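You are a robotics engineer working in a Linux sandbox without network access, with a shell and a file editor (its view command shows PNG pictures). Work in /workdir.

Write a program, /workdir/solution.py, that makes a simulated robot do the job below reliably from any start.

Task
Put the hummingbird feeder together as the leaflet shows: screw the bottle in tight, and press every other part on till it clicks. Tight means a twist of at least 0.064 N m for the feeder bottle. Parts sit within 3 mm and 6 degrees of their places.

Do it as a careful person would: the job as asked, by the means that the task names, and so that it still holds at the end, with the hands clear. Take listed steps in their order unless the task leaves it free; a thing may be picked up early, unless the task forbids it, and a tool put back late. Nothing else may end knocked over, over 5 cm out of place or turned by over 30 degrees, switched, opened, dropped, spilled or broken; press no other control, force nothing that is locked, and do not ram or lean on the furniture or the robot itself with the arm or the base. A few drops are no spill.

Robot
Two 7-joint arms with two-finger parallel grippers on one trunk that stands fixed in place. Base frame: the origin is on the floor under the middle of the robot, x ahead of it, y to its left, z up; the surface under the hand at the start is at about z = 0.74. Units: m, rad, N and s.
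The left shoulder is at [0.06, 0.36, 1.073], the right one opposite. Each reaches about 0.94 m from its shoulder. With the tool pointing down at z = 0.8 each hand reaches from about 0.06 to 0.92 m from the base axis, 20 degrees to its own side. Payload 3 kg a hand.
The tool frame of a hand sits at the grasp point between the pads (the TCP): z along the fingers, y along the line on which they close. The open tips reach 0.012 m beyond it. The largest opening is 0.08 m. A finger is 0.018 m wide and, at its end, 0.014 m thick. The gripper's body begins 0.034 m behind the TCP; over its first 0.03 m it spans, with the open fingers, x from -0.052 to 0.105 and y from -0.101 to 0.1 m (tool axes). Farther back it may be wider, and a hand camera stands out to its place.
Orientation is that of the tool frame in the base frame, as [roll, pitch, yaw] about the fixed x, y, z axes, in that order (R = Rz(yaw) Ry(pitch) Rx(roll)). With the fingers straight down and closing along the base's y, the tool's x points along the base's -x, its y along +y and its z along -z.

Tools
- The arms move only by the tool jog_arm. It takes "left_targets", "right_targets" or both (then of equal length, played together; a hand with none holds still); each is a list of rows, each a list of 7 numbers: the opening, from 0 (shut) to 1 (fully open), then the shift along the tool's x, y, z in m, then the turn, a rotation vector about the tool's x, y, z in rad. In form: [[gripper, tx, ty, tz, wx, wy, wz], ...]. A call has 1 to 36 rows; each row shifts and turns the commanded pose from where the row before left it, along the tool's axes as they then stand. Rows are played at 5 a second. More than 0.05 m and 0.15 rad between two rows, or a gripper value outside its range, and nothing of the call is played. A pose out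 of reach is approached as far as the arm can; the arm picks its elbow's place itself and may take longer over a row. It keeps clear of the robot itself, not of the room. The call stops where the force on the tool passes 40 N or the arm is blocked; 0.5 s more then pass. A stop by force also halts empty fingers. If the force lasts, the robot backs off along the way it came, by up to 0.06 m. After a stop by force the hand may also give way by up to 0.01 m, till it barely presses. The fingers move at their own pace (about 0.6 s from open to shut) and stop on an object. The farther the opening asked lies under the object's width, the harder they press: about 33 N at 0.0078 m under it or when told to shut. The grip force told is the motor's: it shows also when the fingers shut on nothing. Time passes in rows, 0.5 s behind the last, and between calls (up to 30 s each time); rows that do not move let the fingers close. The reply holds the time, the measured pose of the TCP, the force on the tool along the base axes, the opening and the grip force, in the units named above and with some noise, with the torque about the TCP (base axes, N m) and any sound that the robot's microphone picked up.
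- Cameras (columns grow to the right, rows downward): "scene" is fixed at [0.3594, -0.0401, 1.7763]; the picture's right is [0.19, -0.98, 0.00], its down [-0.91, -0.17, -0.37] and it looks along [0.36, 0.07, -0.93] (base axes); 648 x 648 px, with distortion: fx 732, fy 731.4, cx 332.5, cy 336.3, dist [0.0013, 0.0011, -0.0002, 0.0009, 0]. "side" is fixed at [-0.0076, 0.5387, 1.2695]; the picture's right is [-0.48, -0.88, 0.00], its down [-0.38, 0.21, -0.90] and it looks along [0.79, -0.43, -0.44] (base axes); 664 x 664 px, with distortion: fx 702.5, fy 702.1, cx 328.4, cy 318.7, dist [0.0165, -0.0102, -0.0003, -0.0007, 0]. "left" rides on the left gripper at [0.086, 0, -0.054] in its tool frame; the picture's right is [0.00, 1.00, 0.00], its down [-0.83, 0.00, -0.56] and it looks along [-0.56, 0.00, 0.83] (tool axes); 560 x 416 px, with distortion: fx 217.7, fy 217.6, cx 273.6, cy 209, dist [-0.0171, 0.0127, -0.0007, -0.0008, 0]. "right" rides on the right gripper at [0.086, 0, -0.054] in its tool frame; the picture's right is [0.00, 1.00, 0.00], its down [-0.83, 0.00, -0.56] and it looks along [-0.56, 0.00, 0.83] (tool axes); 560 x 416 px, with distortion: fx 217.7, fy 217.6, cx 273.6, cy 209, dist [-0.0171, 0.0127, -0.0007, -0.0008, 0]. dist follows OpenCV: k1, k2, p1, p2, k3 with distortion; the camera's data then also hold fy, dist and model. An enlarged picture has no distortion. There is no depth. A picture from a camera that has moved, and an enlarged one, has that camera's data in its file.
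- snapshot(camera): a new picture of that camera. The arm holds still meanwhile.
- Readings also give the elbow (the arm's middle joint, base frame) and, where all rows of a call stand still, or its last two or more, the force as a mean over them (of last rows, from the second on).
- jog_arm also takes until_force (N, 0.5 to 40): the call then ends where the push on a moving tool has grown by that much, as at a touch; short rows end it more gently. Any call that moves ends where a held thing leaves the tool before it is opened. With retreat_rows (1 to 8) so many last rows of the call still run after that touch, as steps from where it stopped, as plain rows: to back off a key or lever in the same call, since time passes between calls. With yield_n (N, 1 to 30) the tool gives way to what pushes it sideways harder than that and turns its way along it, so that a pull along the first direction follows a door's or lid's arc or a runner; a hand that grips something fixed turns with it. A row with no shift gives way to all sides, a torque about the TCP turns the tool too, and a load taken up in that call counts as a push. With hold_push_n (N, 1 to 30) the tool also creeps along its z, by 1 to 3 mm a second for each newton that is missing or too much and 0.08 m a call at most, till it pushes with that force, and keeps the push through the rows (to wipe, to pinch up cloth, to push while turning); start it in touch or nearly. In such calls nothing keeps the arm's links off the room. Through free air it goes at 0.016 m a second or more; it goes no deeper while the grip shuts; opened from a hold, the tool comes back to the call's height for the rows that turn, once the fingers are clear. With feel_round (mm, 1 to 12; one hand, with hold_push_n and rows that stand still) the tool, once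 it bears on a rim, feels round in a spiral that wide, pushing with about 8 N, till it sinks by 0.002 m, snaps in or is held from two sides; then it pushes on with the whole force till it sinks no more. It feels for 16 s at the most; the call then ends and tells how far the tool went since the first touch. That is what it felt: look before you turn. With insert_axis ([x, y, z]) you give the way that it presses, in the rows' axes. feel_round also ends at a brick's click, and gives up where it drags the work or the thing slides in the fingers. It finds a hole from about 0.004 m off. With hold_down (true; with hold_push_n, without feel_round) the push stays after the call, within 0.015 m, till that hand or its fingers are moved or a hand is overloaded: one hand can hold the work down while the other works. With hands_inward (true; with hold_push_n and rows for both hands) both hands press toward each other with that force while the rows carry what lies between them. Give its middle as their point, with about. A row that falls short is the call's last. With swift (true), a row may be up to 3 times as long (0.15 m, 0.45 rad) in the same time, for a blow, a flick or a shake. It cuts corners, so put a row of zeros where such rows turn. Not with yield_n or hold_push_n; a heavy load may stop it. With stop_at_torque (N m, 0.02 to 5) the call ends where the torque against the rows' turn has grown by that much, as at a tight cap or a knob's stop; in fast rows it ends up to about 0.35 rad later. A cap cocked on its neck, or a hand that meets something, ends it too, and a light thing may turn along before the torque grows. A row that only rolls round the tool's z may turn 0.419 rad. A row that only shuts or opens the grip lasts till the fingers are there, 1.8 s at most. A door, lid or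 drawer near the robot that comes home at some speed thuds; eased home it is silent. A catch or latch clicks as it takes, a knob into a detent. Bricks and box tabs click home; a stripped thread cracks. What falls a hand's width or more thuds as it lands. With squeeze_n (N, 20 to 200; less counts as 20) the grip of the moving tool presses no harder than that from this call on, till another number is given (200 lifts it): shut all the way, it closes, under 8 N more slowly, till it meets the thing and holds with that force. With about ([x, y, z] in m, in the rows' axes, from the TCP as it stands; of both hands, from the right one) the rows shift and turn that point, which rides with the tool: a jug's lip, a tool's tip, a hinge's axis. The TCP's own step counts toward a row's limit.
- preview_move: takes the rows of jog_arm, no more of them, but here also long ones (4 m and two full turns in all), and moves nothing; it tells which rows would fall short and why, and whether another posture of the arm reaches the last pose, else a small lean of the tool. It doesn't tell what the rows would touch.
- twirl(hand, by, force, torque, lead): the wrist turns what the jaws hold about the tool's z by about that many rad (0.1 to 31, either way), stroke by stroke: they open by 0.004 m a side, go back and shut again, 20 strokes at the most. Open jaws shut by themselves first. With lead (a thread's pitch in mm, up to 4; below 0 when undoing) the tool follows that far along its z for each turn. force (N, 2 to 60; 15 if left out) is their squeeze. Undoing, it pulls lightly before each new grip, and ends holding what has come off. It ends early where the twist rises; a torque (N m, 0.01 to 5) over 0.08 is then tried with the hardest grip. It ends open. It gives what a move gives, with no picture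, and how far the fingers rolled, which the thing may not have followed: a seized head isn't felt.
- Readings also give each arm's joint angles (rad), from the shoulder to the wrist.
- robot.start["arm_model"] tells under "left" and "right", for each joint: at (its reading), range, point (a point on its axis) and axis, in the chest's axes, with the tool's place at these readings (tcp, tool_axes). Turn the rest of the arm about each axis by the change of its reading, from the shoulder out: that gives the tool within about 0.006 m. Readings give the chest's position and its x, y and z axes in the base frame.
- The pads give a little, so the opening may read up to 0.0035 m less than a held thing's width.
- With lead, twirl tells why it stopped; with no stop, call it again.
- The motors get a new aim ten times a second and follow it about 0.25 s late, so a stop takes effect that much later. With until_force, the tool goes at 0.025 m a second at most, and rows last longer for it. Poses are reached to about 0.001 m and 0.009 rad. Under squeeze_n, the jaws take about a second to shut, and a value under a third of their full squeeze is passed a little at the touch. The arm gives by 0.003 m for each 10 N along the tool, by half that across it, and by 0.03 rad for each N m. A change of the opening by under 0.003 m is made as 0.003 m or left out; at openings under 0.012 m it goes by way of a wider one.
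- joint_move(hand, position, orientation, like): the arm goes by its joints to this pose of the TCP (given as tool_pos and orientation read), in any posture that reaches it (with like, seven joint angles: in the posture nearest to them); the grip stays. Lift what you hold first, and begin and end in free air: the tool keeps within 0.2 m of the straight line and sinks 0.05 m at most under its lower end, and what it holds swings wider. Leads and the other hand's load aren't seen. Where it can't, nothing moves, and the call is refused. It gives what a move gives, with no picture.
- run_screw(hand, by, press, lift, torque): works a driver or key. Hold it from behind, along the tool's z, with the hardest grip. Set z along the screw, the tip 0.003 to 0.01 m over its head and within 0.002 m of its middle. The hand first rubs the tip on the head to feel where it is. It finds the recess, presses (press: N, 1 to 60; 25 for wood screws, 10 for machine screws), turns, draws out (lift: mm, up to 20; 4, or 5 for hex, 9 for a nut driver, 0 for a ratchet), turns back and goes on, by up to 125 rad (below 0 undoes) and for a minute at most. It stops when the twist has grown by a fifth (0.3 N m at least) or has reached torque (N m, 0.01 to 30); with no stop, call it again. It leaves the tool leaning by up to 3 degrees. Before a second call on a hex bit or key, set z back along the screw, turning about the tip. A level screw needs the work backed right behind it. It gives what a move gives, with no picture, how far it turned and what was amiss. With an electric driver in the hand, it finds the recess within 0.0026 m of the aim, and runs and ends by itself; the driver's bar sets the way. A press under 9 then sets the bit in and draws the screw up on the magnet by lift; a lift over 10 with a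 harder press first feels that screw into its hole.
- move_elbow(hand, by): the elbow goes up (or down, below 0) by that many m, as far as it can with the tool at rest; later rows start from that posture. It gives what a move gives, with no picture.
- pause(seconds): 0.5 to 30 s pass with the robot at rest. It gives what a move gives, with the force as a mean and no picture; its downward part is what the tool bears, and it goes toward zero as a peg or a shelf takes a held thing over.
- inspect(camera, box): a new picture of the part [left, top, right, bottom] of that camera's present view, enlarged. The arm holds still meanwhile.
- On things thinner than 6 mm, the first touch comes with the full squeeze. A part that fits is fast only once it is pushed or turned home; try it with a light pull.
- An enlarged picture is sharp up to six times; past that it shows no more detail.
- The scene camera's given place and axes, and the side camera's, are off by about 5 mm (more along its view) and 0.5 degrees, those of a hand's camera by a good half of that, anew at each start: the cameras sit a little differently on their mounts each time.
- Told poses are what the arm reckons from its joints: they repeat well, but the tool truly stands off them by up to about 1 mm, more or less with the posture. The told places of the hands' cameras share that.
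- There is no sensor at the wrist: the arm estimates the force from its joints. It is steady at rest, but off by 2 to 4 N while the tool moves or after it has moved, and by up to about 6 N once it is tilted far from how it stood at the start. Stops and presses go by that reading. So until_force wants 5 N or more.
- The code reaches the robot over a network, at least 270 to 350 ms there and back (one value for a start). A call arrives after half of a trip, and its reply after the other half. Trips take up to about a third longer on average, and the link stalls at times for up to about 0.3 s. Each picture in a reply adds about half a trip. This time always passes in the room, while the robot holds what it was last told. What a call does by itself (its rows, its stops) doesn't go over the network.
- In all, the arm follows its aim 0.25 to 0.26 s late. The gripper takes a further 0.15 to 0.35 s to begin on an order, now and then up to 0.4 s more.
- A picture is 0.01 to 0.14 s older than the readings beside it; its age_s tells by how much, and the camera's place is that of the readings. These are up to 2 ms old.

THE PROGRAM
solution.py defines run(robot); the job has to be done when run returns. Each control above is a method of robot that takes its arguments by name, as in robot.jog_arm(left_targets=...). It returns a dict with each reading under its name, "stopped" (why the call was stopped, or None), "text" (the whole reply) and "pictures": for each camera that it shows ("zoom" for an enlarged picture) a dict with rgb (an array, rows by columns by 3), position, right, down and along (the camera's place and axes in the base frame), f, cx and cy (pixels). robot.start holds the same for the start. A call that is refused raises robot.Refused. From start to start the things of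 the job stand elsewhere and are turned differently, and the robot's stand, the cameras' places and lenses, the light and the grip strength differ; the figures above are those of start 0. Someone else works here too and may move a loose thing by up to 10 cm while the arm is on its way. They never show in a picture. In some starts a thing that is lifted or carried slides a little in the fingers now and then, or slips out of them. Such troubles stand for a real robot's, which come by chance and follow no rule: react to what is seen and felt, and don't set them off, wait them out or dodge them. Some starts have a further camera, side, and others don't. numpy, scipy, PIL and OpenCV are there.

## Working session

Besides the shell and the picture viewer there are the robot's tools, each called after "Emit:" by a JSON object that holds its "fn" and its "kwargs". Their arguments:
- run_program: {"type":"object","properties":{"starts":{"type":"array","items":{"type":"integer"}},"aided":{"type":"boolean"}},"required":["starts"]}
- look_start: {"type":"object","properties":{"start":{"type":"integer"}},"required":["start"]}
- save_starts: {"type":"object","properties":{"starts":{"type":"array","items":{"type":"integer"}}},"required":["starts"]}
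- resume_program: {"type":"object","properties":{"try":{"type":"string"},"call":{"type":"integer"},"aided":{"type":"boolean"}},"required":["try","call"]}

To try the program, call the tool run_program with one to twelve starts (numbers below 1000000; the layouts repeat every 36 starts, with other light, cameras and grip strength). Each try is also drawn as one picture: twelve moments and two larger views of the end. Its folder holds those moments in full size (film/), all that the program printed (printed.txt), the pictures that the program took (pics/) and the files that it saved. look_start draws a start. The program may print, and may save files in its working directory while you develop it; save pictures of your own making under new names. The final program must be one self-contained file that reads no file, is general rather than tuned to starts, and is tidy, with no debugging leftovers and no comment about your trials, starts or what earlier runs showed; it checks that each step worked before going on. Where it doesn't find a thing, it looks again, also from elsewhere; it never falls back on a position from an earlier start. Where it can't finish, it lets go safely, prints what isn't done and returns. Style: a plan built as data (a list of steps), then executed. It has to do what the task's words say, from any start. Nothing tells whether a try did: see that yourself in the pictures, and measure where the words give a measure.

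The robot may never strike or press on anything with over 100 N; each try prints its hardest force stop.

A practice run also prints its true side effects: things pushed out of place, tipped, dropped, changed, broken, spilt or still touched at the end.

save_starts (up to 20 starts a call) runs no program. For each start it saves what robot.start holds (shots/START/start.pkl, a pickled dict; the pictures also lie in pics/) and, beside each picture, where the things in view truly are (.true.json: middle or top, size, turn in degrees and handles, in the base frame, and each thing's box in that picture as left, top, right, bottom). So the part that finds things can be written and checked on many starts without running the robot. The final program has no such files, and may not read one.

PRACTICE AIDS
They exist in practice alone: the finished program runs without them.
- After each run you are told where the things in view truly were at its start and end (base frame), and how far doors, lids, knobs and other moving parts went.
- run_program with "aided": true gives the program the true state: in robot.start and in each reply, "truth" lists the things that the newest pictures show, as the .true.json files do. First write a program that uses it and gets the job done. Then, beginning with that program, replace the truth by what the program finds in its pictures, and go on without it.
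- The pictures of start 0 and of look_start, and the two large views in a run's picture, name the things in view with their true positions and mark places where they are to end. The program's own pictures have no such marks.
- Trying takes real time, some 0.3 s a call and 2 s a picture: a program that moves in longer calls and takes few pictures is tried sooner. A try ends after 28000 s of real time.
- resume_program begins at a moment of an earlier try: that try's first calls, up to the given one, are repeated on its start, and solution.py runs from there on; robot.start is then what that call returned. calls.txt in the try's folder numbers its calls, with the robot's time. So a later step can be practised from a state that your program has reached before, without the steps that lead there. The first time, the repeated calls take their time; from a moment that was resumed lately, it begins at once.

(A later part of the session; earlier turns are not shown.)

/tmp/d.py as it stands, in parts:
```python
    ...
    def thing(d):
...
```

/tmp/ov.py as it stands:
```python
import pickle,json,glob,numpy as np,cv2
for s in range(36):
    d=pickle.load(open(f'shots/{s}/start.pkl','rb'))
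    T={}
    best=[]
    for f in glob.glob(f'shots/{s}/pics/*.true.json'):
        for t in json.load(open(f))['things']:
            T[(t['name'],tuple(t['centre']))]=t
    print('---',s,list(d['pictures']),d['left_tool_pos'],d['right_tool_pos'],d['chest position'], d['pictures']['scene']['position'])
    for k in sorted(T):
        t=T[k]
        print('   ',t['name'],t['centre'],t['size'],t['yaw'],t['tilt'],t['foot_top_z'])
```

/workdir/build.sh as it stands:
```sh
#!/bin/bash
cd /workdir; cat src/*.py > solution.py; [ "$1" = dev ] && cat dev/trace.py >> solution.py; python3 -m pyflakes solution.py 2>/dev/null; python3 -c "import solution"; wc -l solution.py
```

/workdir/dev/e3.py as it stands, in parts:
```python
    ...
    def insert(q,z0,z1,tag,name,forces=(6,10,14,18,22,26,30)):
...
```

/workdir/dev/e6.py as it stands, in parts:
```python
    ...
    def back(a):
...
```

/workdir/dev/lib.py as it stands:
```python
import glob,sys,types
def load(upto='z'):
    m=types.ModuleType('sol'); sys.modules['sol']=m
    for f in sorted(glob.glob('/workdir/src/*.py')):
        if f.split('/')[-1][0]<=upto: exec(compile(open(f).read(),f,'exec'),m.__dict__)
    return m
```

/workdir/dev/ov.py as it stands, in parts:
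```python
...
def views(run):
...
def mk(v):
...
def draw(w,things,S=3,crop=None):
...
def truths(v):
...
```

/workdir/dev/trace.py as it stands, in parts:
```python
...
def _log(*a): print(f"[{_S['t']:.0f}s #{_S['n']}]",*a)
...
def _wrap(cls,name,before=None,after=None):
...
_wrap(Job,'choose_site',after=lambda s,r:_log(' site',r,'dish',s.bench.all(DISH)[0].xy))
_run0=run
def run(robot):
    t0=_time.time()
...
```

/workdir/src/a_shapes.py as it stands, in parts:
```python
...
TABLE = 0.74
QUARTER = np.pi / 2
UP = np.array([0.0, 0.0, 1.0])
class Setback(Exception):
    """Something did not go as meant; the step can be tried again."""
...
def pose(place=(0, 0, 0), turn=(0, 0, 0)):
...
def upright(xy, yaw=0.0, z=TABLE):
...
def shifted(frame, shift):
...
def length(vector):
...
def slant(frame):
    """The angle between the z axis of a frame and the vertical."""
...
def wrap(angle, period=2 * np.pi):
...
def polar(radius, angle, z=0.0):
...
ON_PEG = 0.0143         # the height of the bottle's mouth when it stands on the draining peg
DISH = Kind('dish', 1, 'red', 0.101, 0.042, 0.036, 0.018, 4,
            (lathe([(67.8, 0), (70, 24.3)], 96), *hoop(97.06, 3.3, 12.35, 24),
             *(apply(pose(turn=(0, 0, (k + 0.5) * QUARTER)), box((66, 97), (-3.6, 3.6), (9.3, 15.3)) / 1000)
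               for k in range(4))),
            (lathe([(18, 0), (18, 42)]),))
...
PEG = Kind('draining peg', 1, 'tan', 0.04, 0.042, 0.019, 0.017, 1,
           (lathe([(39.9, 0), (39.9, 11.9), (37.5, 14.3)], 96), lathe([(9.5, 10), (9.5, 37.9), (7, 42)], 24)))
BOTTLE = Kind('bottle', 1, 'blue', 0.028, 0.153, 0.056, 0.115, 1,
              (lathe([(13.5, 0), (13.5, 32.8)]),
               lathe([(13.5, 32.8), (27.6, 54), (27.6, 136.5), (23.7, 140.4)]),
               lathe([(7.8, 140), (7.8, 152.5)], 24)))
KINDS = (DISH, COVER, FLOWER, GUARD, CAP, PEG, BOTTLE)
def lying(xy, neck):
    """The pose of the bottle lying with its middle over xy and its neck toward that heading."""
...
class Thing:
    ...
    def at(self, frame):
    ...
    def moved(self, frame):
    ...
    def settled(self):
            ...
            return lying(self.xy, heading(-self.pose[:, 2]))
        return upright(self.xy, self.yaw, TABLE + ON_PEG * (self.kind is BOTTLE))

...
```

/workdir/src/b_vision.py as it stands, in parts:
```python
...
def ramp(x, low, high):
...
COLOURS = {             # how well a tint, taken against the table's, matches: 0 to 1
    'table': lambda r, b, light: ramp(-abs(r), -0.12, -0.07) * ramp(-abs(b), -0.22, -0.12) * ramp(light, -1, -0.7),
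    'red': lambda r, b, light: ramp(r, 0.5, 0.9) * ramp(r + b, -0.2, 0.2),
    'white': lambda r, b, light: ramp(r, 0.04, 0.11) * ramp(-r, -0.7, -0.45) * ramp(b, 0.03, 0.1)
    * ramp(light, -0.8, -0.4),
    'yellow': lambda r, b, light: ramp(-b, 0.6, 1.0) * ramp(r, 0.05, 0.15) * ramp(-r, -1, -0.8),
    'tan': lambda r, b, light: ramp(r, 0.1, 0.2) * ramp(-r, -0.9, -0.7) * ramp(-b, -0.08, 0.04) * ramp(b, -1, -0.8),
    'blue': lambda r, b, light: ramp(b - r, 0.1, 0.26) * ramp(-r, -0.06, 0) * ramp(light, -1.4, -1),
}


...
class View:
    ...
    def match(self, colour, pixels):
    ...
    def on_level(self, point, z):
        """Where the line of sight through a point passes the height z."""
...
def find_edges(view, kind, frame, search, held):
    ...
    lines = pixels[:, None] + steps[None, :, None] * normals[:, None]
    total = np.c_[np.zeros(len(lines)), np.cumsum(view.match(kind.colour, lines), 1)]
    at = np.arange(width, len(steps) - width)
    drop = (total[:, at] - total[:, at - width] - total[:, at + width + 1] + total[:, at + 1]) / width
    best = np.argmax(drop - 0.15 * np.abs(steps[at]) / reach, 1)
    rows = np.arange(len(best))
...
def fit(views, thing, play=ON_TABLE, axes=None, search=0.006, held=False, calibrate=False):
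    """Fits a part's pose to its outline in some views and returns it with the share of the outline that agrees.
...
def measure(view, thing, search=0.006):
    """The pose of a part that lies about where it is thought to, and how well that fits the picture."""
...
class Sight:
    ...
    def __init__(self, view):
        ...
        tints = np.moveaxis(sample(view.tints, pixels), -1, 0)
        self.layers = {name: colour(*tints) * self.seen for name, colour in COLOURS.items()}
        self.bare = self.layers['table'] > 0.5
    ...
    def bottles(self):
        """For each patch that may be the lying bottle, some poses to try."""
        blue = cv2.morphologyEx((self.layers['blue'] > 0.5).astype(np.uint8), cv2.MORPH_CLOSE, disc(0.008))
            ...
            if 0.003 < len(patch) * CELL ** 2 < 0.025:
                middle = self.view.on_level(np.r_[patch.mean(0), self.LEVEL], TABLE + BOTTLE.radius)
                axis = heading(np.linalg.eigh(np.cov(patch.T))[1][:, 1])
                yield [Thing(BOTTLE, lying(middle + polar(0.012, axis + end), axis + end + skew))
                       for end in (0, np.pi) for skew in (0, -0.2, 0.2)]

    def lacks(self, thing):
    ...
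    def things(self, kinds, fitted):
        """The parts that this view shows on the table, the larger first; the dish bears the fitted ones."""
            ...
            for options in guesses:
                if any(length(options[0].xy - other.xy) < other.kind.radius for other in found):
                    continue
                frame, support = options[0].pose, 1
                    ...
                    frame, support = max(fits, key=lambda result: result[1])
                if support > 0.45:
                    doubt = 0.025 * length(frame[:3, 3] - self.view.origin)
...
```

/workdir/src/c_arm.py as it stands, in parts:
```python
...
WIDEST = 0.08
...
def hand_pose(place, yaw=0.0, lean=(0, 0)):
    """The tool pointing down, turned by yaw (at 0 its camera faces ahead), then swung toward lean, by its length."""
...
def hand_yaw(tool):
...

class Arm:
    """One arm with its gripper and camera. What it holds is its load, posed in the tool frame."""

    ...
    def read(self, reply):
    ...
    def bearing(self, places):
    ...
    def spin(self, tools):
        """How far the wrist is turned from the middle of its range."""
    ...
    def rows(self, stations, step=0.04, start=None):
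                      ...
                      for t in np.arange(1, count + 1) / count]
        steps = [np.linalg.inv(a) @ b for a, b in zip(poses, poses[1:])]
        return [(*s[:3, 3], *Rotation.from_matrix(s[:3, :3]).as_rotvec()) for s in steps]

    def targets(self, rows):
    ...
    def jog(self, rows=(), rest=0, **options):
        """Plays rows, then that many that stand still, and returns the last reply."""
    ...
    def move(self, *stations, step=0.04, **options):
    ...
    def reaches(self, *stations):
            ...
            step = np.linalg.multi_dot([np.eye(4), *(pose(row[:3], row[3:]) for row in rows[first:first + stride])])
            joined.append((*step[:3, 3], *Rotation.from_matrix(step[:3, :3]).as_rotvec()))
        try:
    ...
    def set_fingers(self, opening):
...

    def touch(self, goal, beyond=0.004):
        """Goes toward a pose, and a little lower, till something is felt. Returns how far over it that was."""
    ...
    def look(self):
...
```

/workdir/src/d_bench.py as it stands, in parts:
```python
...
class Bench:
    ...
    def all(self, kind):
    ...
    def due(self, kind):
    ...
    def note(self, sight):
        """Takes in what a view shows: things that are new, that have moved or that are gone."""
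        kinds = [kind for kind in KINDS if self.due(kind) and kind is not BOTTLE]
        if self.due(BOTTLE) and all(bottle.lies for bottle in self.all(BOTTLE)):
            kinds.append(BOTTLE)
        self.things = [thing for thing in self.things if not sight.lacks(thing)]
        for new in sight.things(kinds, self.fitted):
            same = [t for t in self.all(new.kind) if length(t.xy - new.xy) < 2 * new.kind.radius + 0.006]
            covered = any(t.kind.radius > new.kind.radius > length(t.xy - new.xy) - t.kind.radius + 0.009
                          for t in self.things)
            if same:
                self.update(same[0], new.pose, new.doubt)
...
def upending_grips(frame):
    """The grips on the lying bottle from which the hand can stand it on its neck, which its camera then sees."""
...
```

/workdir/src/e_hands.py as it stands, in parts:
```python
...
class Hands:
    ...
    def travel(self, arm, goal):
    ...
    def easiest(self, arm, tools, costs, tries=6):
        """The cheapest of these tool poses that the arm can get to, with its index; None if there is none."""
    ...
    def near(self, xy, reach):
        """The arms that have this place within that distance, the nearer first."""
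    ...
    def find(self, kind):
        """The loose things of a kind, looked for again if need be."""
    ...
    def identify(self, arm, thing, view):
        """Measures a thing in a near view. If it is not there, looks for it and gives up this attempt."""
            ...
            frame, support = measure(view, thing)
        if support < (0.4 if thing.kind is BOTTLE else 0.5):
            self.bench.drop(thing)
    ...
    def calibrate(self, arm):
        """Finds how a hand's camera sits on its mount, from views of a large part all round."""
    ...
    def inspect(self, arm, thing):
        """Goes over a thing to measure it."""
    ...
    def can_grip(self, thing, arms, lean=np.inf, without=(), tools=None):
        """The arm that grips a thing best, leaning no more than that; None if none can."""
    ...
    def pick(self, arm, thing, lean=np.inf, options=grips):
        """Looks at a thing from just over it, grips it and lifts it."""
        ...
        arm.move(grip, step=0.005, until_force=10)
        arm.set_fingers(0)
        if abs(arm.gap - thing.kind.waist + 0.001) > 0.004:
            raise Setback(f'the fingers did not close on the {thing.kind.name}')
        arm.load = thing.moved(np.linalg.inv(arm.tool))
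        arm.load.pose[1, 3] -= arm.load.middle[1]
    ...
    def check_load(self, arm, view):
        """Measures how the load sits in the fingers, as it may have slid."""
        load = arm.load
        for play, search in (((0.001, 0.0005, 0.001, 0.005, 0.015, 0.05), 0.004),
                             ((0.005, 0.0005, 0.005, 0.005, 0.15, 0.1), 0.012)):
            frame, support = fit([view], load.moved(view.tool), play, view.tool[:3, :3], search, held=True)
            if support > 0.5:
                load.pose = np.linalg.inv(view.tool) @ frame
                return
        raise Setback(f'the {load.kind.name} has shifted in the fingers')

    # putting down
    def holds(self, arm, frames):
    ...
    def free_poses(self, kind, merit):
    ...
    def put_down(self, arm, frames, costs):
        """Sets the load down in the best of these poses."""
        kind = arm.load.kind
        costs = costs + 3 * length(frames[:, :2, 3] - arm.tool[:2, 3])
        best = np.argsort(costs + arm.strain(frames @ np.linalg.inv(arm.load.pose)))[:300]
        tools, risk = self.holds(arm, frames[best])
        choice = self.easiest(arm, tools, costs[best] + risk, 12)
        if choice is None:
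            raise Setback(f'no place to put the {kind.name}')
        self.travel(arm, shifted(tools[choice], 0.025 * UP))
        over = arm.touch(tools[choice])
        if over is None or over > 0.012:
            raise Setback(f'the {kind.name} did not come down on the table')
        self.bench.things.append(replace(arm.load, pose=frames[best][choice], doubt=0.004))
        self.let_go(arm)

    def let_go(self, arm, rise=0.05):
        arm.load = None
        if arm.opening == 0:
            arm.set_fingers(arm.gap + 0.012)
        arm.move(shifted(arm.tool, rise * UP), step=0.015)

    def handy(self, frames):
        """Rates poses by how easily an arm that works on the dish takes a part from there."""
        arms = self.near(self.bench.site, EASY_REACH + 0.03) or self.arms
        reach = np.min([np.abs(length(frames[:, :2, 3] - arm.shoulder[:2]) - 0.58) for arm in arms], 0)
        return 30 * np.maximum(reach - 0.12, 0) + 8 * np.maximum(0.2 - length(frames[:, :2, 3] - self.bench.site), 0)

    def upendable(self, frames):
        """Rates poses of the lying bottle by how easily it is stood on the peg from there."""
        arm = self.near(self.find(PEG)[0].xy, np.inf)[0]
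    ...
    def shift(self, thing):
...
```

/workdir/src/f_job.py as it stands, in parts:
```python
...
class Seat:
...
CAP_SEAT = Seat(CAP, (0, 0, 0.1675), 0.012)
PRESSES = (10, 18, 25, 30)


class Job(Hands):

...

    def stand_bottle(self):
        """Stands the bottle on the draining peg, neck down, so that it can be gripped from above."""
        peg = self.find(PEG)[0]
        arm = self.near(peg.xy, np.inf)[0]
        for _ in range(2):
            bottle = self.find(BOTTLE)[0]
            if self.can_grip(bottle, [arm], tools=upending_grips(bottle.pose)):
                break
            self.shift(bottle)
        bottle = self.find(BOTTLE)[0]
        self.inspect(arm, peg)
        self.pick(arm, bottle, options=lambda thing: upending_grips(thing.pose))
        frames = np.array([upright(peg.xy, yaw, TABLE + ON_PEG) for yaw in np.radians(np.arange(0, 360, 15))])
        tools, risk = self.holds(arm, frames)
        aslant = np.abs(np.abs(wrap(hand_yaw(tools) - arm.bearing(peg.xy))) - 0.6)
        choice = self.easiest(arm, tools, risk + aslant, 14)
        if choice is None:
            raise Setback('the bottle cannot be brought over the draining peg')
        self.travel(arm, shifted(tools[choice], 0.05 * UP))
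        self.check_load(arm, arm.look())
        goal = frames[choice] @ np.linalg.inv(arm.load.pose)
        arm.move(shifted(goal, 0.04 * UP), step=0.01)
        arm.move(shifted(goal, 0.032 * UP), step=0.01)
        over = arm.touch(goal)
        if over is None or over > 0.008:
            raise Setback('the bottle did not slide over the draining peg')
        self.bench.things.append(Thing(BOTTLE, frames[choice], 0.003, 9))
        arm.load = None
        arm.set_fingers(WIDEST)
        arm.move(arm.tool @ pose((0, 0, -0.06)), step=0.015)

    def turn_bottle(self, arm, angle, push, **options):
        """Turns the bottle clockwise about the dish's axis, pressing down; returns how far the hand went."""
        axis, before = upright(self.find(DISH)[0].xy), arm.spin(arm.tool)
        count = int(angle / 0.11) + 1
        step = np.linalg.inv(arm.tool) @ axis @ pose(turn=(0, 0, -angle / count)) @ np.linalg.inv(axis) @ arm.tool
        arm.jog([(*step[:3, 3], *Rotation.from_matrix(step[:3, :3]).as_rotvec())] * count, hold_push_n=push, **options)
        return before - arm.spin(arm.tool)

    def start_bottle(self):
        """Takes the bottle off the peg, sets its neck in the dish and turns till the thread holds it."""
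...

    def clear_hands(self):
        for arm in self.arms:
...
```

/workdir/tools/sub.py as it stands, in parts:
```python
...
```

View /workdir/runs/015_start1/film.png

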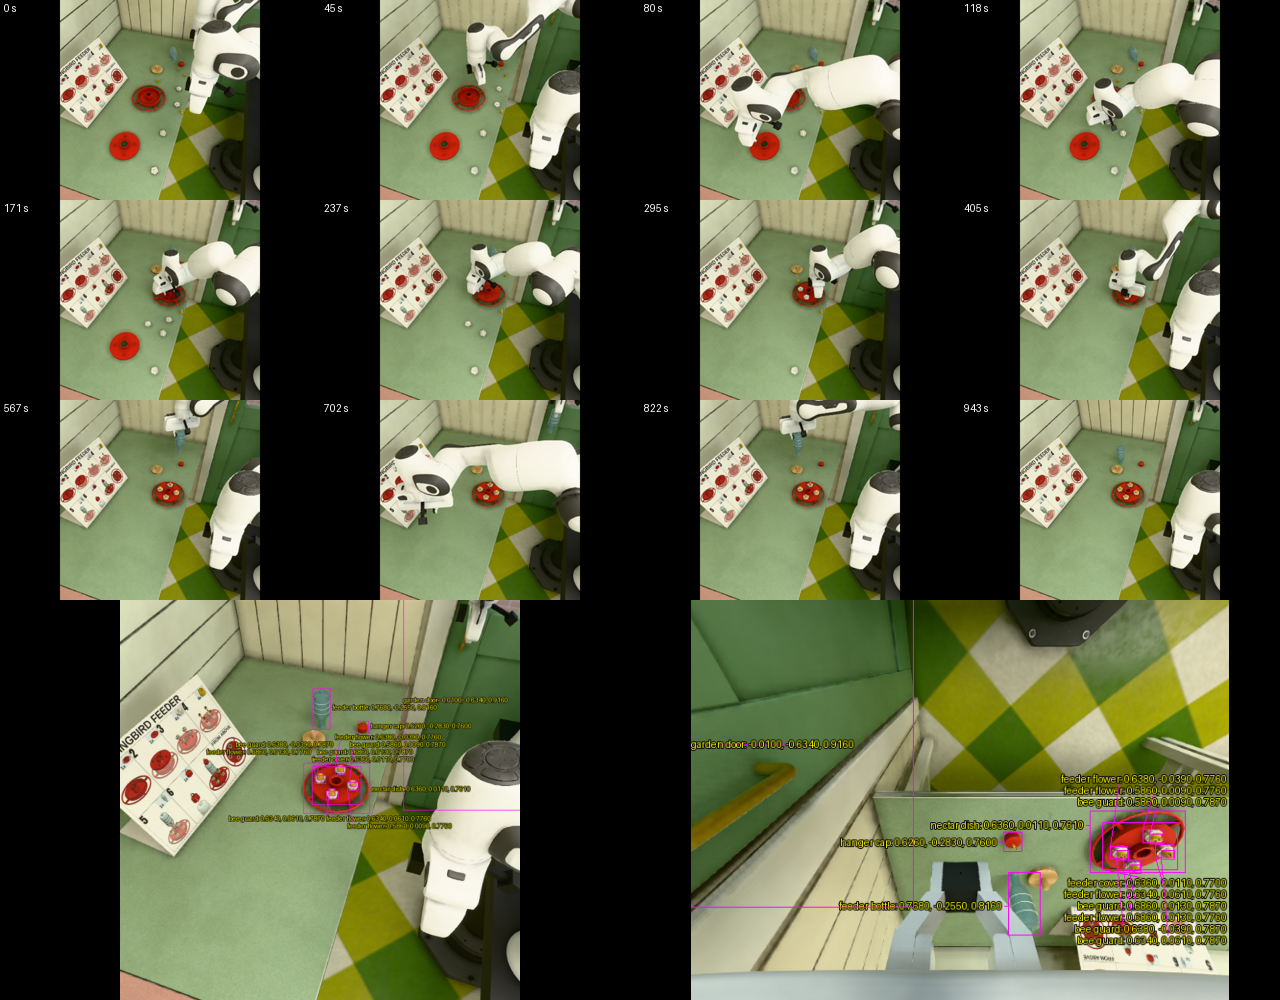

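```bash
cd /workdir && grep "saw dish" runs/015_start1/printed.txt | cut -c1-90 | head -30; cat > dev/ov2.py <<'E'
import sys; sys.path.insert(0,'/workdir/dev')
from ov import *
V=views(sys.argv[1]); ims=[]
for n in sys.argv[2:]:
    v=V[int(n)]; w=mk(v); th=[(t,(0,0,255)) for t in truths(v) if not (w.load and t.kind is w.load.kind and t.pose[2,3]>0.79)]
    if w.load: th.append((w.load.moved(w.tool),(255,0,255)))
    a=draw(w,th,2,(60,0,500,416))
    m=COLOURS['blue'](*np.moveaxis(w.tints,-1,0)); m=cv2.resize((m*255).astype(np.uint8),None,fx=2,fy=2)[:,120:1000]
    ims.append(np.vstack([a,np.dstack([m]*3)]))
cv2.imwrite('/tmp/ov.png',cv2.resize(np.hstack(ims),None,fx=2000/880/len(ims),fy=2000/880/len(ims),interpolation=cv2.INTER_AREA) if len(ims)>2 else np.hstack(ims))
E
python3 dev/ov2.py 015 264 272 280
```

```text
[154s #74]   saw dish [0.7383 0.0758] yaw 1.5 0.97 err=[0.3 0.8] z=[0.74, 0.782] tilt=0
[193s #95]   saw dish [0.6302 0.0096] yaw 1.7 0.99 err=[ 0.2 -0.4] z=[0.74, 0.782] tilt=0
[212s #104]   saw dish [0.6336 0.0095] yaw 1.9 0.97 err=[0.6 0.5] z=[0.74, 0.782] tilt=0
[229s #115]   saw dish [0.6342 0.0093] yaw 1.8 0.96 err=[1.2 0.3] z=[0.74, 0.782] tilt=0
[244s #123]   saw dish [0.6341 0.0096] yaw 2.0 0.98 err=[ 0.1 -0.4] z=[0.74, 0.782] tilt=0
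[261s #134]   saw dish [0.6346 0.0094] yaw 2.1 0.94 err=[ 0.6 -0.6] z=[0.74, 0.782] tilt=0
[272s #140]   saw dish [0.6346 0.0097] yaw 2.1 0.97 err=[ 0.6 -0.3] z=[0.74, 0.782] tilt=0
[292s #151]   saw dish [0.6344 0.0101] yaw 1.9 0.93 err=[0.4 0.1] z=[0.74, 0.782] tilt=0
[303s #157]   saw dish [0.6332 0.01  ] yaw 2.1 0.95 err=[1.2 1. ] z=[0.74, 0.782] tilt=0
[325s #168]   saw dish [0.6321 0.0094] yaw 2.2 0.9 err=[0.1 0.4] z=[0.74, 0.782] tilt=0
[340s #176]   saw dish [0.6336 0.009 ] yaw 2.4 0.97 err=[0.6 0. ] z=[0.74, 0.782] tilt=0
[358s #187]   saw dish [0.6337 0.0088] yaw 3.1 0.91 err=[ 0.7 -0.2] z=[0.74, 0.782] tilt=0
[374s #195]   saw dish [0.6348 0.0092] yaw 3.5 0.88 err=[-0.2  0.2] z=[0.74, 0.782] tilt=0
[399s #207]   saw dish [0.6336 0.0096] yaw 2.2 0.86 err=[-1.4  0.6] z=[0.74, 0.782] tilt=0
[411s #214]   saw dish [0.6349 0.0105] yaw 2.4 0.86 err=[-0.1 -0.5] z=[0.74, 0.782] tilt=0
[429s #225]   saw dish [0.6345 0.0106] yaw 2.4 0.97 err=[-0.5 -0.4] z=[0.74, 0.782] tilt=0
[445s #233]   saw dish [0.6354 0.0111] yaw 2.0 0.97 err=[-0.6  0.1] z=[0.74, 0.782] tilt=0
[463s #244]   saw dish [0.6356 0.011 ] yaw 2.2 0.89 err=[-0.4 -0. ] z=[0.74, 0.782] tilt=0
[473s #250]   saw dish [0.636  0.0108] yaw 2.4 0.91 err=[-0.  -0.2] z=[0.74, 0.782] tilt=0
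```

View /tmp/ov.png

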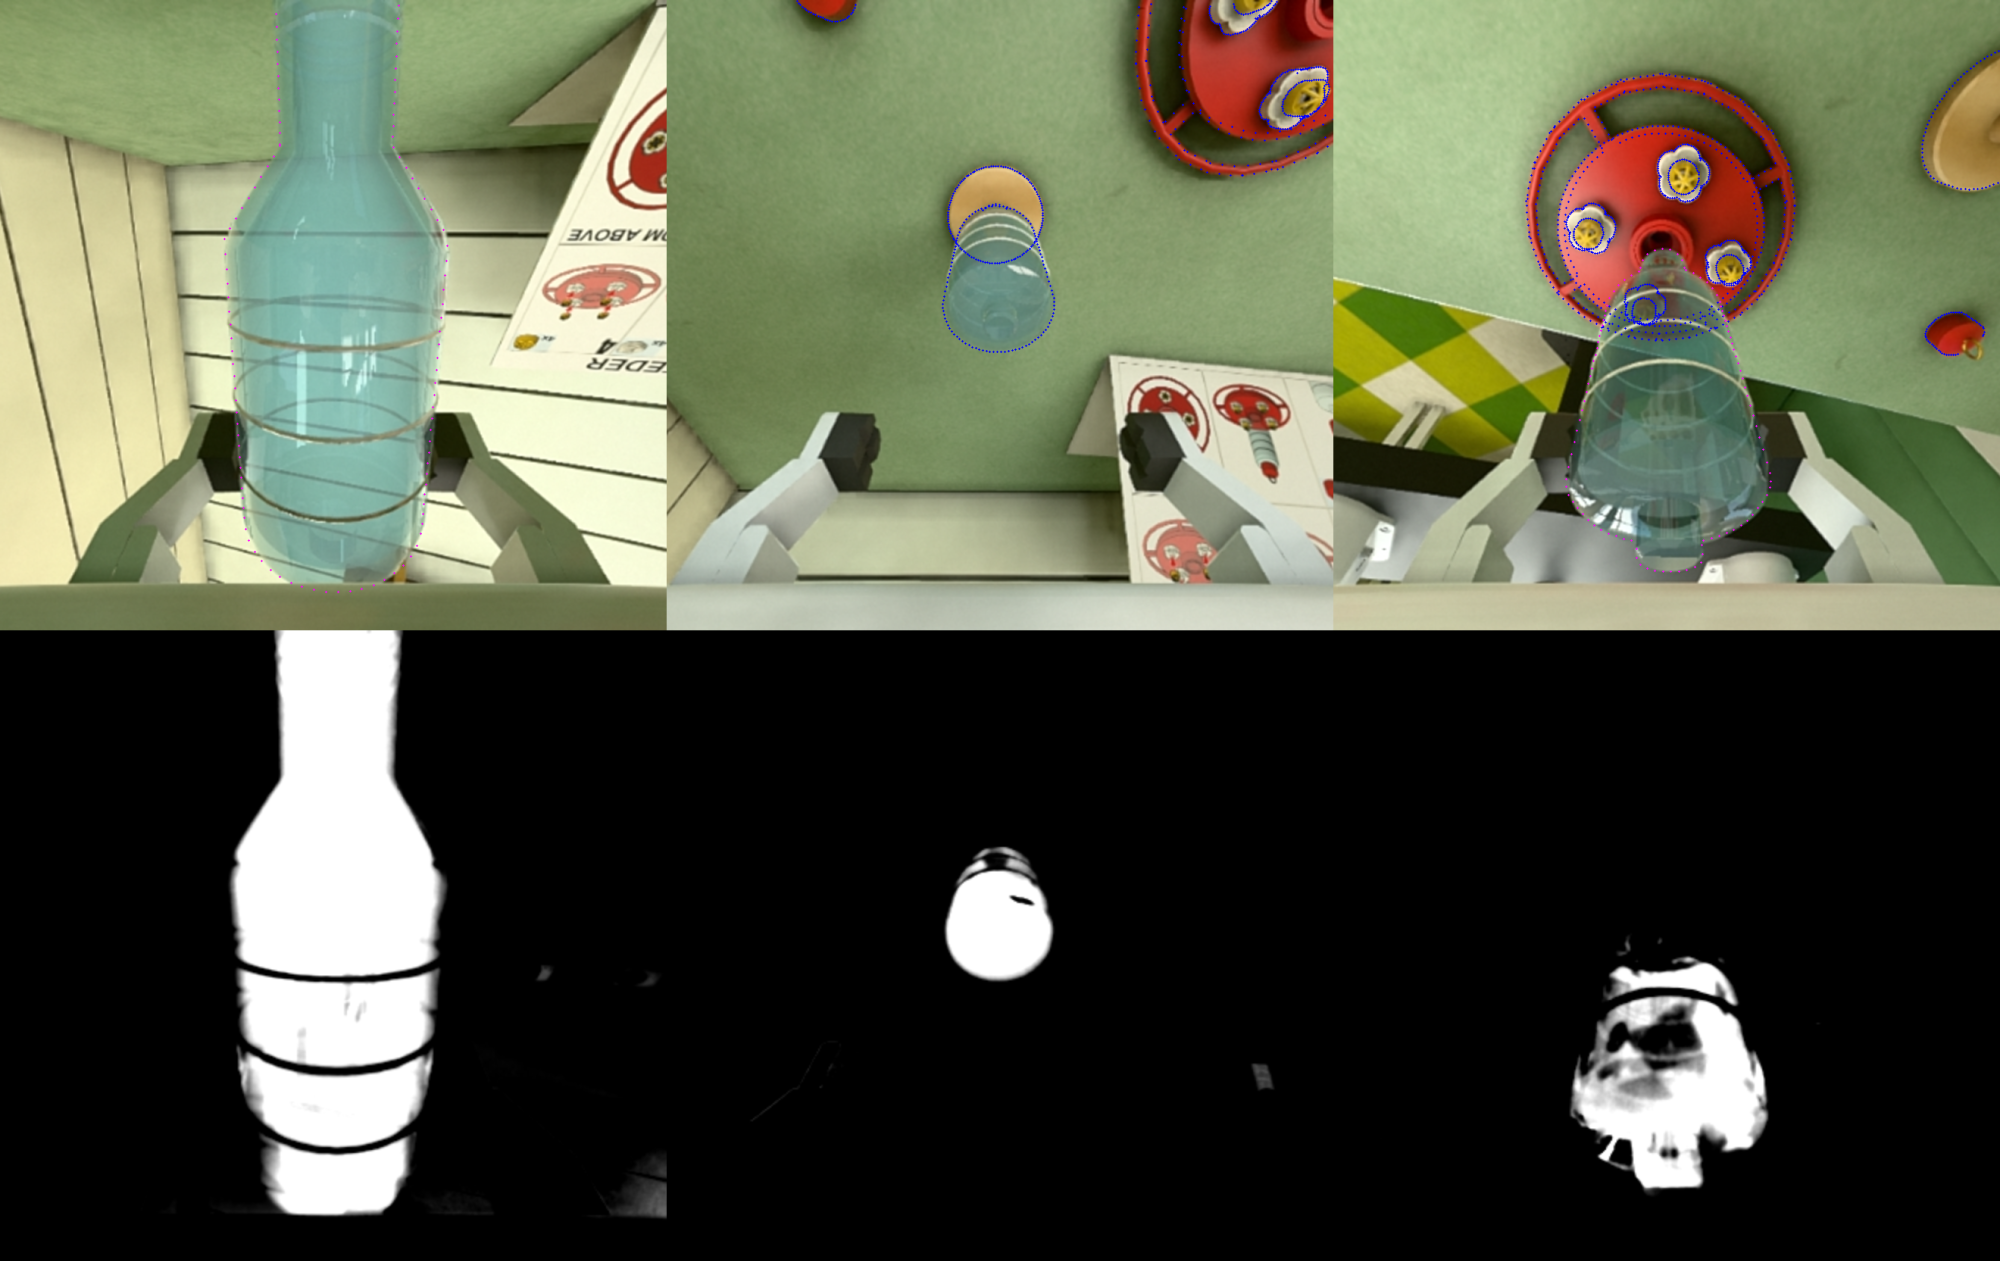

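```bash
cd /workdir && python3 - <<'E'
import sys; sys.path.insert(0,'tools')
from sub import sub
sub('src/b_vision.py',
("""    total = np.c_[np.zeros(len(lines)), np.cumsum(view.match(kind.colour, lines), 1)]
""","""    colour = 'bluer' if kind.colour == 'blue' else kind.colour
    total = np.c_[np.zeros(len(lines)), np.cumsum(view.match(colour, lines), 1)]
"""),
("""    best = np.argmax(drop - 0.15""","""    best = np.argmax(np.minimum(drop, 0.9 + 0.1 * np.sqrt(np.abs(drop))) - 0.15"""),
("""ramp(light, -1.4, -1),
}""","""ramp(light, -1.4, -1),
    'bluer': lambda r, b, light: 6 * (b - r),   # unbounded: the clear bottle tints whatever is behind it
}"""),
("for name, colour in COLOURS.items()}","for name, colour in COLOURS.items()}"),
)
E
cat > dev/t_held.py <<'E'
import sys,time; sys.path.insert(0,'/workdir/dev')
from ov import *
np.set_printoptions(precision=1,suppress=True,linewidth=200)
V=views(sys.argv[1])
class A: pass
for n in sys.argv[2:]:
    v=V[int(n)]; w=mk(v)
    if w.load:
        for sh,tu in (((0,0,0),0),((0.003,0,0),0),((-0.003,0,0.003),0),((0,0,-0.006),0),((0,0,0),0.06),((0,0,0),-0.06),((0.005,0,0.005),0.12),((0,0,0),-0.2)):
            a=A(); a.load=w.load.moved(pose(sh,(0,tu,0))); out=[]
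            for play, search in (((0.001, 0.0005, 0.001, 0.005, 0.015, 0.05), 0.004),((0.005, 0.0005, 0.005, 0.005, 0.15, 0.1), 0.012)):
                f,s=fit([w],a.load.moved(w.tool),play,w.tool[:3,:3],search,held=True); f=np.linalg.inv(w.tool)@f
                out.append(f"{s:.2f} foot{(f-w.load.pose)[:3,3]*1e3} tilt {np.degrees(np.arcsin(np.cross(w.load.pose[:3,2],f[:3,2])[1])):.1f}")
            print(n,sh,tu,' | '.join(out))
    else:
        for t in v['truth']:
            if 'bottle' in t['name']:
                T=Thing(BOTTLE,upright(t['centre'],0,t['foot_top_z'][0])) if t['tilt']<10 else None
                if T is None:
                    T=max((Thing(BOTTLE,lying(t['centre'],np.radians(t['yaw']+k*90))) for k in range(4)),key=lambda T:measure(w,T)[1])
                for sh in ((0,0,0),(0.004,0,0),(0,-0.004,0),(0.03,0.01,0)):
                    f,s=measure(w,T.moved(pose(sh))); print(n,sh,round(s,2),(T.at(f).middle-T.middle)*1e3)
E
python3 dev/t_held.py 015 256 264 272 280
```

```text
256 (0, 0, 0) 0.96 [-0.9  0.7 -0.5]
256 (0.004, 0, 0) 0.96 [-0.9  0.7 -0.5]
256 (0, -0.004, 0) 0.96 [-0.9  0.7 -0.5]
256 (0.03, 0.01, 0) 0.06 [19.8 14.9  0. ]
264 (0, 0, 0) 0 0.68 foot[ 0.7  0.3 -0.7] tilt 0.8 | 0.66 foot[ 0.7  0.4 -0.8] tilt 1.0
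264 (0.003, 0, 0) 0 0.71 foot[ 0.7  0.3 -0.3] tilt 0.6 | 0.67 foot[ 0.7  0.3 -0.9] tilt 1.0
264 (-0.003, 0, 0.003) 0 0.66 foot[ 0.6  0.3 -0.4] tilt 0.8 | 0.62 foot[ 0.8  0.3 -1.5] tilt 1.4
264 (0, 0, -0.006) 0 0.70 foot[ 0.7  0.3 -1.5] tilt 1.0 | 0.66 foot[ 0.6  0.3 -0.9] tilt 1.0
264 (0, 0, 0) 0.06 0.68 foot[ 0.9  0.3 -1.9] tilt 1.6 | 0.68 foot[ 0.7  0.3 -1.1] tilt 1.1
264 (0, 0, 0) -0.06 0.74 foot[0.4 0.2 0.8] tilt -0.0 | 0.65 foot[ 0.6  0.4 -0.7] tilt 0.9
264 (0.005, 0, 0.005) 0.12 0.59 foot[ 2.   0.  -3.1] tilt 3.6 | 0.68 foot[ 0.8  0.4 -1.2] tilt 1.2
264 (0, 0, 0) -0.2 0.52 foot[-3.8 -1.7 15.5] tilt -8.6 | 0.68 foot[ 0.7  0.4 -0.8] tilt 0.9
272 (0, 0, 0) 0.93 [-1.   0.1 -0.2]
272 (0.004, 0, 0) 0.93 [-0.6  0.1 -0.4]
272 (0, -0.004, 0) 0.95 [-0.9  0.  -0.2]
272 (0.03, 0.01, 0) 0.2 [26.9  9.1  0. ]
280 (0, 0, 0) 0 0.68 foot[-0.4  0.3  0.1] tilt -0.2 | 0.68 foot[-0.9  0.   0.4] tilt -0.7
280 (0.003, 0, 0) 0 0.70 foot[-0.3  0.3 -0.1] tilt -0.5 | 0.71 foot[-0.9 -0.   0.1] tilt -0.7
280 (-0.003, 0, 0.003) 0 0.69 foot[-1.9 -0.   2.4] tilt -0.8 | 0.68 foot[-1.2 -0.   0.2] tilt -1.0
280 (0, 0, -0.006) 0 0.63 foot[ 0.8  0.4 -2.2] tilt 0.5 | 0.64 foot[ 0.7  0.4 -1.7] tilt 0.8
280 (0, 0, 0) 0.06 0.69 foot[0.1 0.4 0.1] tilt 0.1 | 0.69 foot[-1.   0.  -0.1] tilt -0.8
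280 (0, 0, 0) -0.06 0.62 foot[-2.5 -0.   0. ] tilt -1.7 | 0.69 foot[-1.  -0.   0.1] tilt -0.7
280 (0.005, 0, 0.005) 0.12 0.45 foot[17.5  1.9  1.5] tilt 7.7 | 0.50 foot[ 5.6 -0.   2.2] tilt 2.3
280 (0, 0, 0) -0.2 0.53 foot[-23.6  -0.8  -2.1] tilt -12.0 | 0.61 foot[-3.3  0.2  1.2] tilt -2.2
```

```bash
cd /workdir && python3 - <<'E'
import sys,re; sys.path.insert(0,'tools')
from sub import sub
sub('src/a_shapes.py',
("""on the table or, for the upright bottle, on the peg.\"\"\"""","""on the table or, for the upright bottle, also on the peg.\"\"\""""),
("TABLE + ON_PEG * (self.kind is BOTTLE))","TABLE + ON_PEG * (self.kind is BOTTLE and self.pose[2, 3] > TABLE + 0.007))"),
)
sub('src/b_vision.py',
("For each patch that may be the lying bottle, some poses to try.","For each patch that may be the bottle, some poses to try."),
("""                middle = self.view.on_level(np.r_[patch.mean(0), self.LEVEL], TABLE + BOTTLE.radius)
""","""                centre = np.r_[patch.mean(0), self.LEVEL]
                middle = self.view.on_level(centre, TABLE + BOTTLE.radius)
"""),
("""                yield [Thing(BOTTLE, lying(middle + polar(0.012, axis + end), axis + end + skew))
                       for end in (0, np.pi) for skew in (0, -0.2, 0.2)]
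""","""                poses = [lying(middle + polar(0.012, axis + end), axis + end + skew)
                         for end in (0, np.pi) for skew in (0, -0.2, 0.2)]
                poses += [upright(self.view.on_level(centre, z + 0.11), 0, z) for z in (TABLE, TABLE + ON_PEG)]
                yield [Thing(BOTTLE, frame) for frame in poses]
"""),
("if support > 0.45:","if support > 0.5:"),
)
sub('src/d_bench.py',
("""        kinds = [kind for kind in KINDS if self.due(kind) and kind is not BOTTLE]
        if self.due(BOTTLE) and all(bottle.lies for bottle in self.all(BOTTLE)):
            kinds.append(BOTTLE)
""",""),
("sight.things(kinds, self.fitted)","sight.things([kind for kind in KINDS if self.due(kind)], self.fitted)"),
("""            covered = any(t.kind.radius > new.kind.radius > length(t.xy - new.xy) - t.kind.radius + 0.009
                          for t in self.things)
""","""            covered = any(t.kind.radius > new.kind.radius > length(t.xy - new.xy) - t.kind.radius + 0.009
                          for t in self.things if new.kind is not BOTTLE)
"""),
)
sub('src/b_vision.py',
("""                if any(length(options[0].xy - other.xy) < other.kind.radius for other in found):
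""","""                if kind is not BOTTLE and any(length(options[0].xy - t.xy) < t.kind.radius for t in found):
"""))
sub('src/e_hands.py',
("if support < (0.4 if thing.kind is BOTTLE else 0.5):","if support < 0.5:"),
("""        load = arm.load
        for play, search in (((0.001, 0.0005, 0.001, 0.005, 0.015, 0.05), 0.004),
                             ((0.005, 0.0005, 0.005, 0.005, 0.15, 0.1), 0.012)):
            frame, support = fit([view], load.moved(view.tool), play, view.tool[:3, :3], search, held=True)
            if support > 0.5:
                load.pose = np.linalg.inv(view.tool) @ frame
                return
        raise Setback(f'the {load.kind.name} has shifted in the fingers')
""","""        firm, slid = (fit([view], arm.load.moved(view.tool), play, view.tool[:3, :3], search, held=True)
                      for play, search in (((0.001, 0.0005, 0.001, 0.005, 0.015, 0.05), 0.004),
                                           ((0.005, 0.0005, 0.005, 0.005, 0.15, 0.1), 0.012)))
        frame, support = slid if slid[1] > firm[1] + 0.05 else firm
        if support < 0.5:
            raise Setback(f'the {arm.load.kind.name} has shifted in the fingers')
        arm.load.pose = np.linalg.inv(view.tool) @ frame
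"""),
("""        over = arm.touch(tools[choice])
        if over is None or over > 0.012:
""","""        over = arm.touch(tools[choice], beyond=0.012)
        if over is None or over > 0.012:
"""),
("""        kind = arm.load.kind
        self.put_down(arm, *self.free_poses(kind, self.upendable if kind is BOTTLE else self.handy))
""","""        kind = arm.load.kind
        if kind is BOTTLE and slant(arm.load.pose) > 2.6:
            self.put_on_peg(arm)
        else:
            self.put_down(arm, *self.free_poses(kind, self.upendable if kind is BOTTLE else self.handy))

    def put_on_peg(self, arm):
        \"\"\"Stands the bottle that the hand holds on the draining peg, neck down.\"\"\"
        peg = self.find(PEG)[0]
        frames = np.array([upright(peg.xy, yaw, TABLE + ON_PEG) for yaw in np.radians(np.arange(0, 360, 15))])
        tools, risk = self.holds(arm, frames)
        aslant = np.abs(np.abs(wrap(hand_yaw(tools) - arm.bearing(peg.xy))) - 0.6)
        choice = self.easiest(arm, tools, risk + aslant, 14)
        if choice is None:
            raise Setback('the bottle cannot be brought over the draining peg')
        self.travel(arm, shifted(tools[choice], 0.05 * UP))
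        self.check_load(arm, arm.look())
        goal = frames[choice] @ np.linalg.inv(arm.load.pose)
        arm.move(shifted(goal, 0.04 * UP), step=0.01)
        arm.move(shifted(goal, 0.032 * UP), step=0.01)
        over = arm.touch(goal, beyond=0.008)
        if over is None or over > 0.008:
            raise Setback('the bottle did not slide over the draining peg')
        self.bench.things.append(Thing(BOTTLE, frames[choice], 0.003, 9))
        arm.load = None
        arm.set_fingers(WIDEST)
        arm.move(arm.tool @ pose((0, 0, -0.06)), step=0.015)
"""),
)
s=open('src/f_job.py').read()
a=s.index("    def stand_bottle(self):"); b=s.index("    def clear_hands(self):")
s=s[:a]+'''    def stand_bottle(self):
        """Stands the lying bottle on the draining peg, so that it can be gripped from above."""
        if not self.find(BOTTLE)[0].lies:
            return
        peg = self.find(PEG)[0]
        arm = self.near(peg.xy, np.inf)[0]
        for _ in range(2):
            bottle = self.find(BOTTLE)[0]
            if self.can_grip(bottle, [arm], tools=upending_grips(bottle.pose)):
                break
            self.shift(bottle)
        self.inspect(arm, peg)
        self.pick(arm, self.find(BOTTLE)[0], options=lambda bottle: upending_grips(bottle.pose))
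        self.put_on_peg(arm)

    def turn_bottle(self, arm, angle, push):
        """Turns the gripped bottle clockwise, pressing down, and returns how far the dish turned with it."""
        dish = self.find(DISH)[0]
        axis, before, count = upright(dish.xy), dish.yaw, int(angle / 0.11) + 1
        step = np.linalg.inv(arm.tool) @ axis @ pose(turn=(0, 0, -angle / count)) @ np.linalg.inv(axis) @ arm.tool
        stopped = arm.jog([as_row(step)] * count, hold_push_n=push)['stopped']
        if stopped:
            raise Setback(f'turning the bottle {stopped}')
        self.identify(arm, dish, arm.look())
        return wrap(before - dish.yaw - STROKE / 2, QUARTER) + STROKE / 2

    def start_bottle(self):
        """Takes the bottle from above, sets its neck in the dish and turns till the thread holds it."""
        self.stand_bottle()
        bottle = self.find(BOTTLE)[0]
        arm = self.near(bottle.xy, np.inf)[0]
        self.pick(arm, bottle, lean=0.25)
        goal = self.bring_over(arm, BOTTLE_SEAT, lambda tools: np.abs(arm.spin(tools) - WOUND))
        over = arm.touch(goal)
        if over is not None and over > 0.012:
            arm.jog(rest=6, hold_push_n=8, feel_round=5)
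        if over is None or arm.tool[2, 3] - goal[2, 3] > 0.012:
            raise Setback('the neck of the bottle did not go into the dish')
        arm.load = None
        self.bench.fitted.append(Thing(BOTTLE, pose(BOTTLE_SEAT.place)))
        self.turn_bottle(arm, arm.spin(arm.tool) + WOUND, 6)
        self.let_go(arm, 0.04)

    def grip_bottle(self, arm):
        """Takes a new grip on the bottle in the dish, with the wrist wound back."""
        dish = self.find(DISH)[0]
        height = TABLE + BOTTLE_SEAT.place[2] + BOTTLE.ledge + 0.017
        yaw = arm.bearing(dish.xy) + WOUND - arm.side * np.pi / 4
        self.calibrate(arm)
        arm.opening = WIDEST
        self.travel(arm, hand_pose((*dish.xy, height + 0.05), yaw))
        self.identify(arm, dish, arm.look())
        arm.move(hand_pose((*dish.xy, height + 0.04), yaw))
        arm.move(hand_pose((*dish.xy, height), yaw), step=0.008, until_force=10)
        arm.close_on(BOTTLE)

    def tighten_bottle(self):
        """Screws the bottle down till it drags the dish round, which it presses on the table.

        That takes a twist of some 0.02 N m for each newton of the push, well over what counts as tight.
        """
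        arm = self.workers()[0]
        for _ in range(7):
            self.grip_bottle(arm)
            while arm.spin(arm.tool) - STROKE > -WOUND - 0.2:
                if self.turn_bottle(arm, STROKE, 11) > 0.3:
                    self.let_go(arm, 0.07)
                    return self.confirm(arm, BOTTLE_SEAT)
            self.let_go(arm, 0.04)
        raise Setback('the bottle did not get tight')

'''+s[b:]
s=s.replace("PRESSES = (10, 18, 25, 30)\n","PRESSES = (10, 18, 25, 30)\nWOUND = 2.15            # how far the wrist is turned either way for screwing\nSTROKE = 0.85           # how far the bottle is turned between two looks at the dish\n")
open('src/f_job.py','w').write(s)
sub('src/c_arm.py',
("""        steps = [np.linalg.inv(a) @ b for a, b in zip(poses, poses[1:])]
        return [(*s[:3, 3], *Rotation.from_matrix(s[:3, :3]).as_rotvec()) for s in steps]
""","""        return [as_row(np.linalg.inv(a) @ b) for a, b in zip(poses, poses[1:])]
"""),
("joined.append((*step[:3, 3], *Rotation.from_matrix(step[:3, :3]).as_rotvec()))","joined.append(as_row(step))"),
("class Arm:\n","""def as_row(step):
    return (*step[:3, 3], *Rotation.from_matrix(step[:3, :3]).as_rotvec())


class Arm:
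"""),
("    def touch(self","""    def close_on(self, kind):
        self.set_fingers(0)
        if abs(self.gap - kind.waist + 0.001) > 0.004:
            raise Setback(f'the fingers did not close on the {kind.name}')

    def touch(self"""),
)
sub('src/e_hands.py',
("""        arm.set_fingers(0)
        if abs(arm.gap - thing.kind.waist + 0.001) > 0.004:
            raise Setback(f'the fingers did not close on the {thing.kind.name}')
""","        arm.close_on(thing.kind)\n"))
sub('dev/trace.py',
("_run0=run\n","_wrap(Job,'turn_bottle',after=lambda s,r,arm,a,p:_log(f'  turned {a:.2f} dish followed {r:.2f} z {arm.tool[2,3]:.4f}'))\n_run0=run\n"))
E
./build.sh dev
```

```text
1492 solution.py
```

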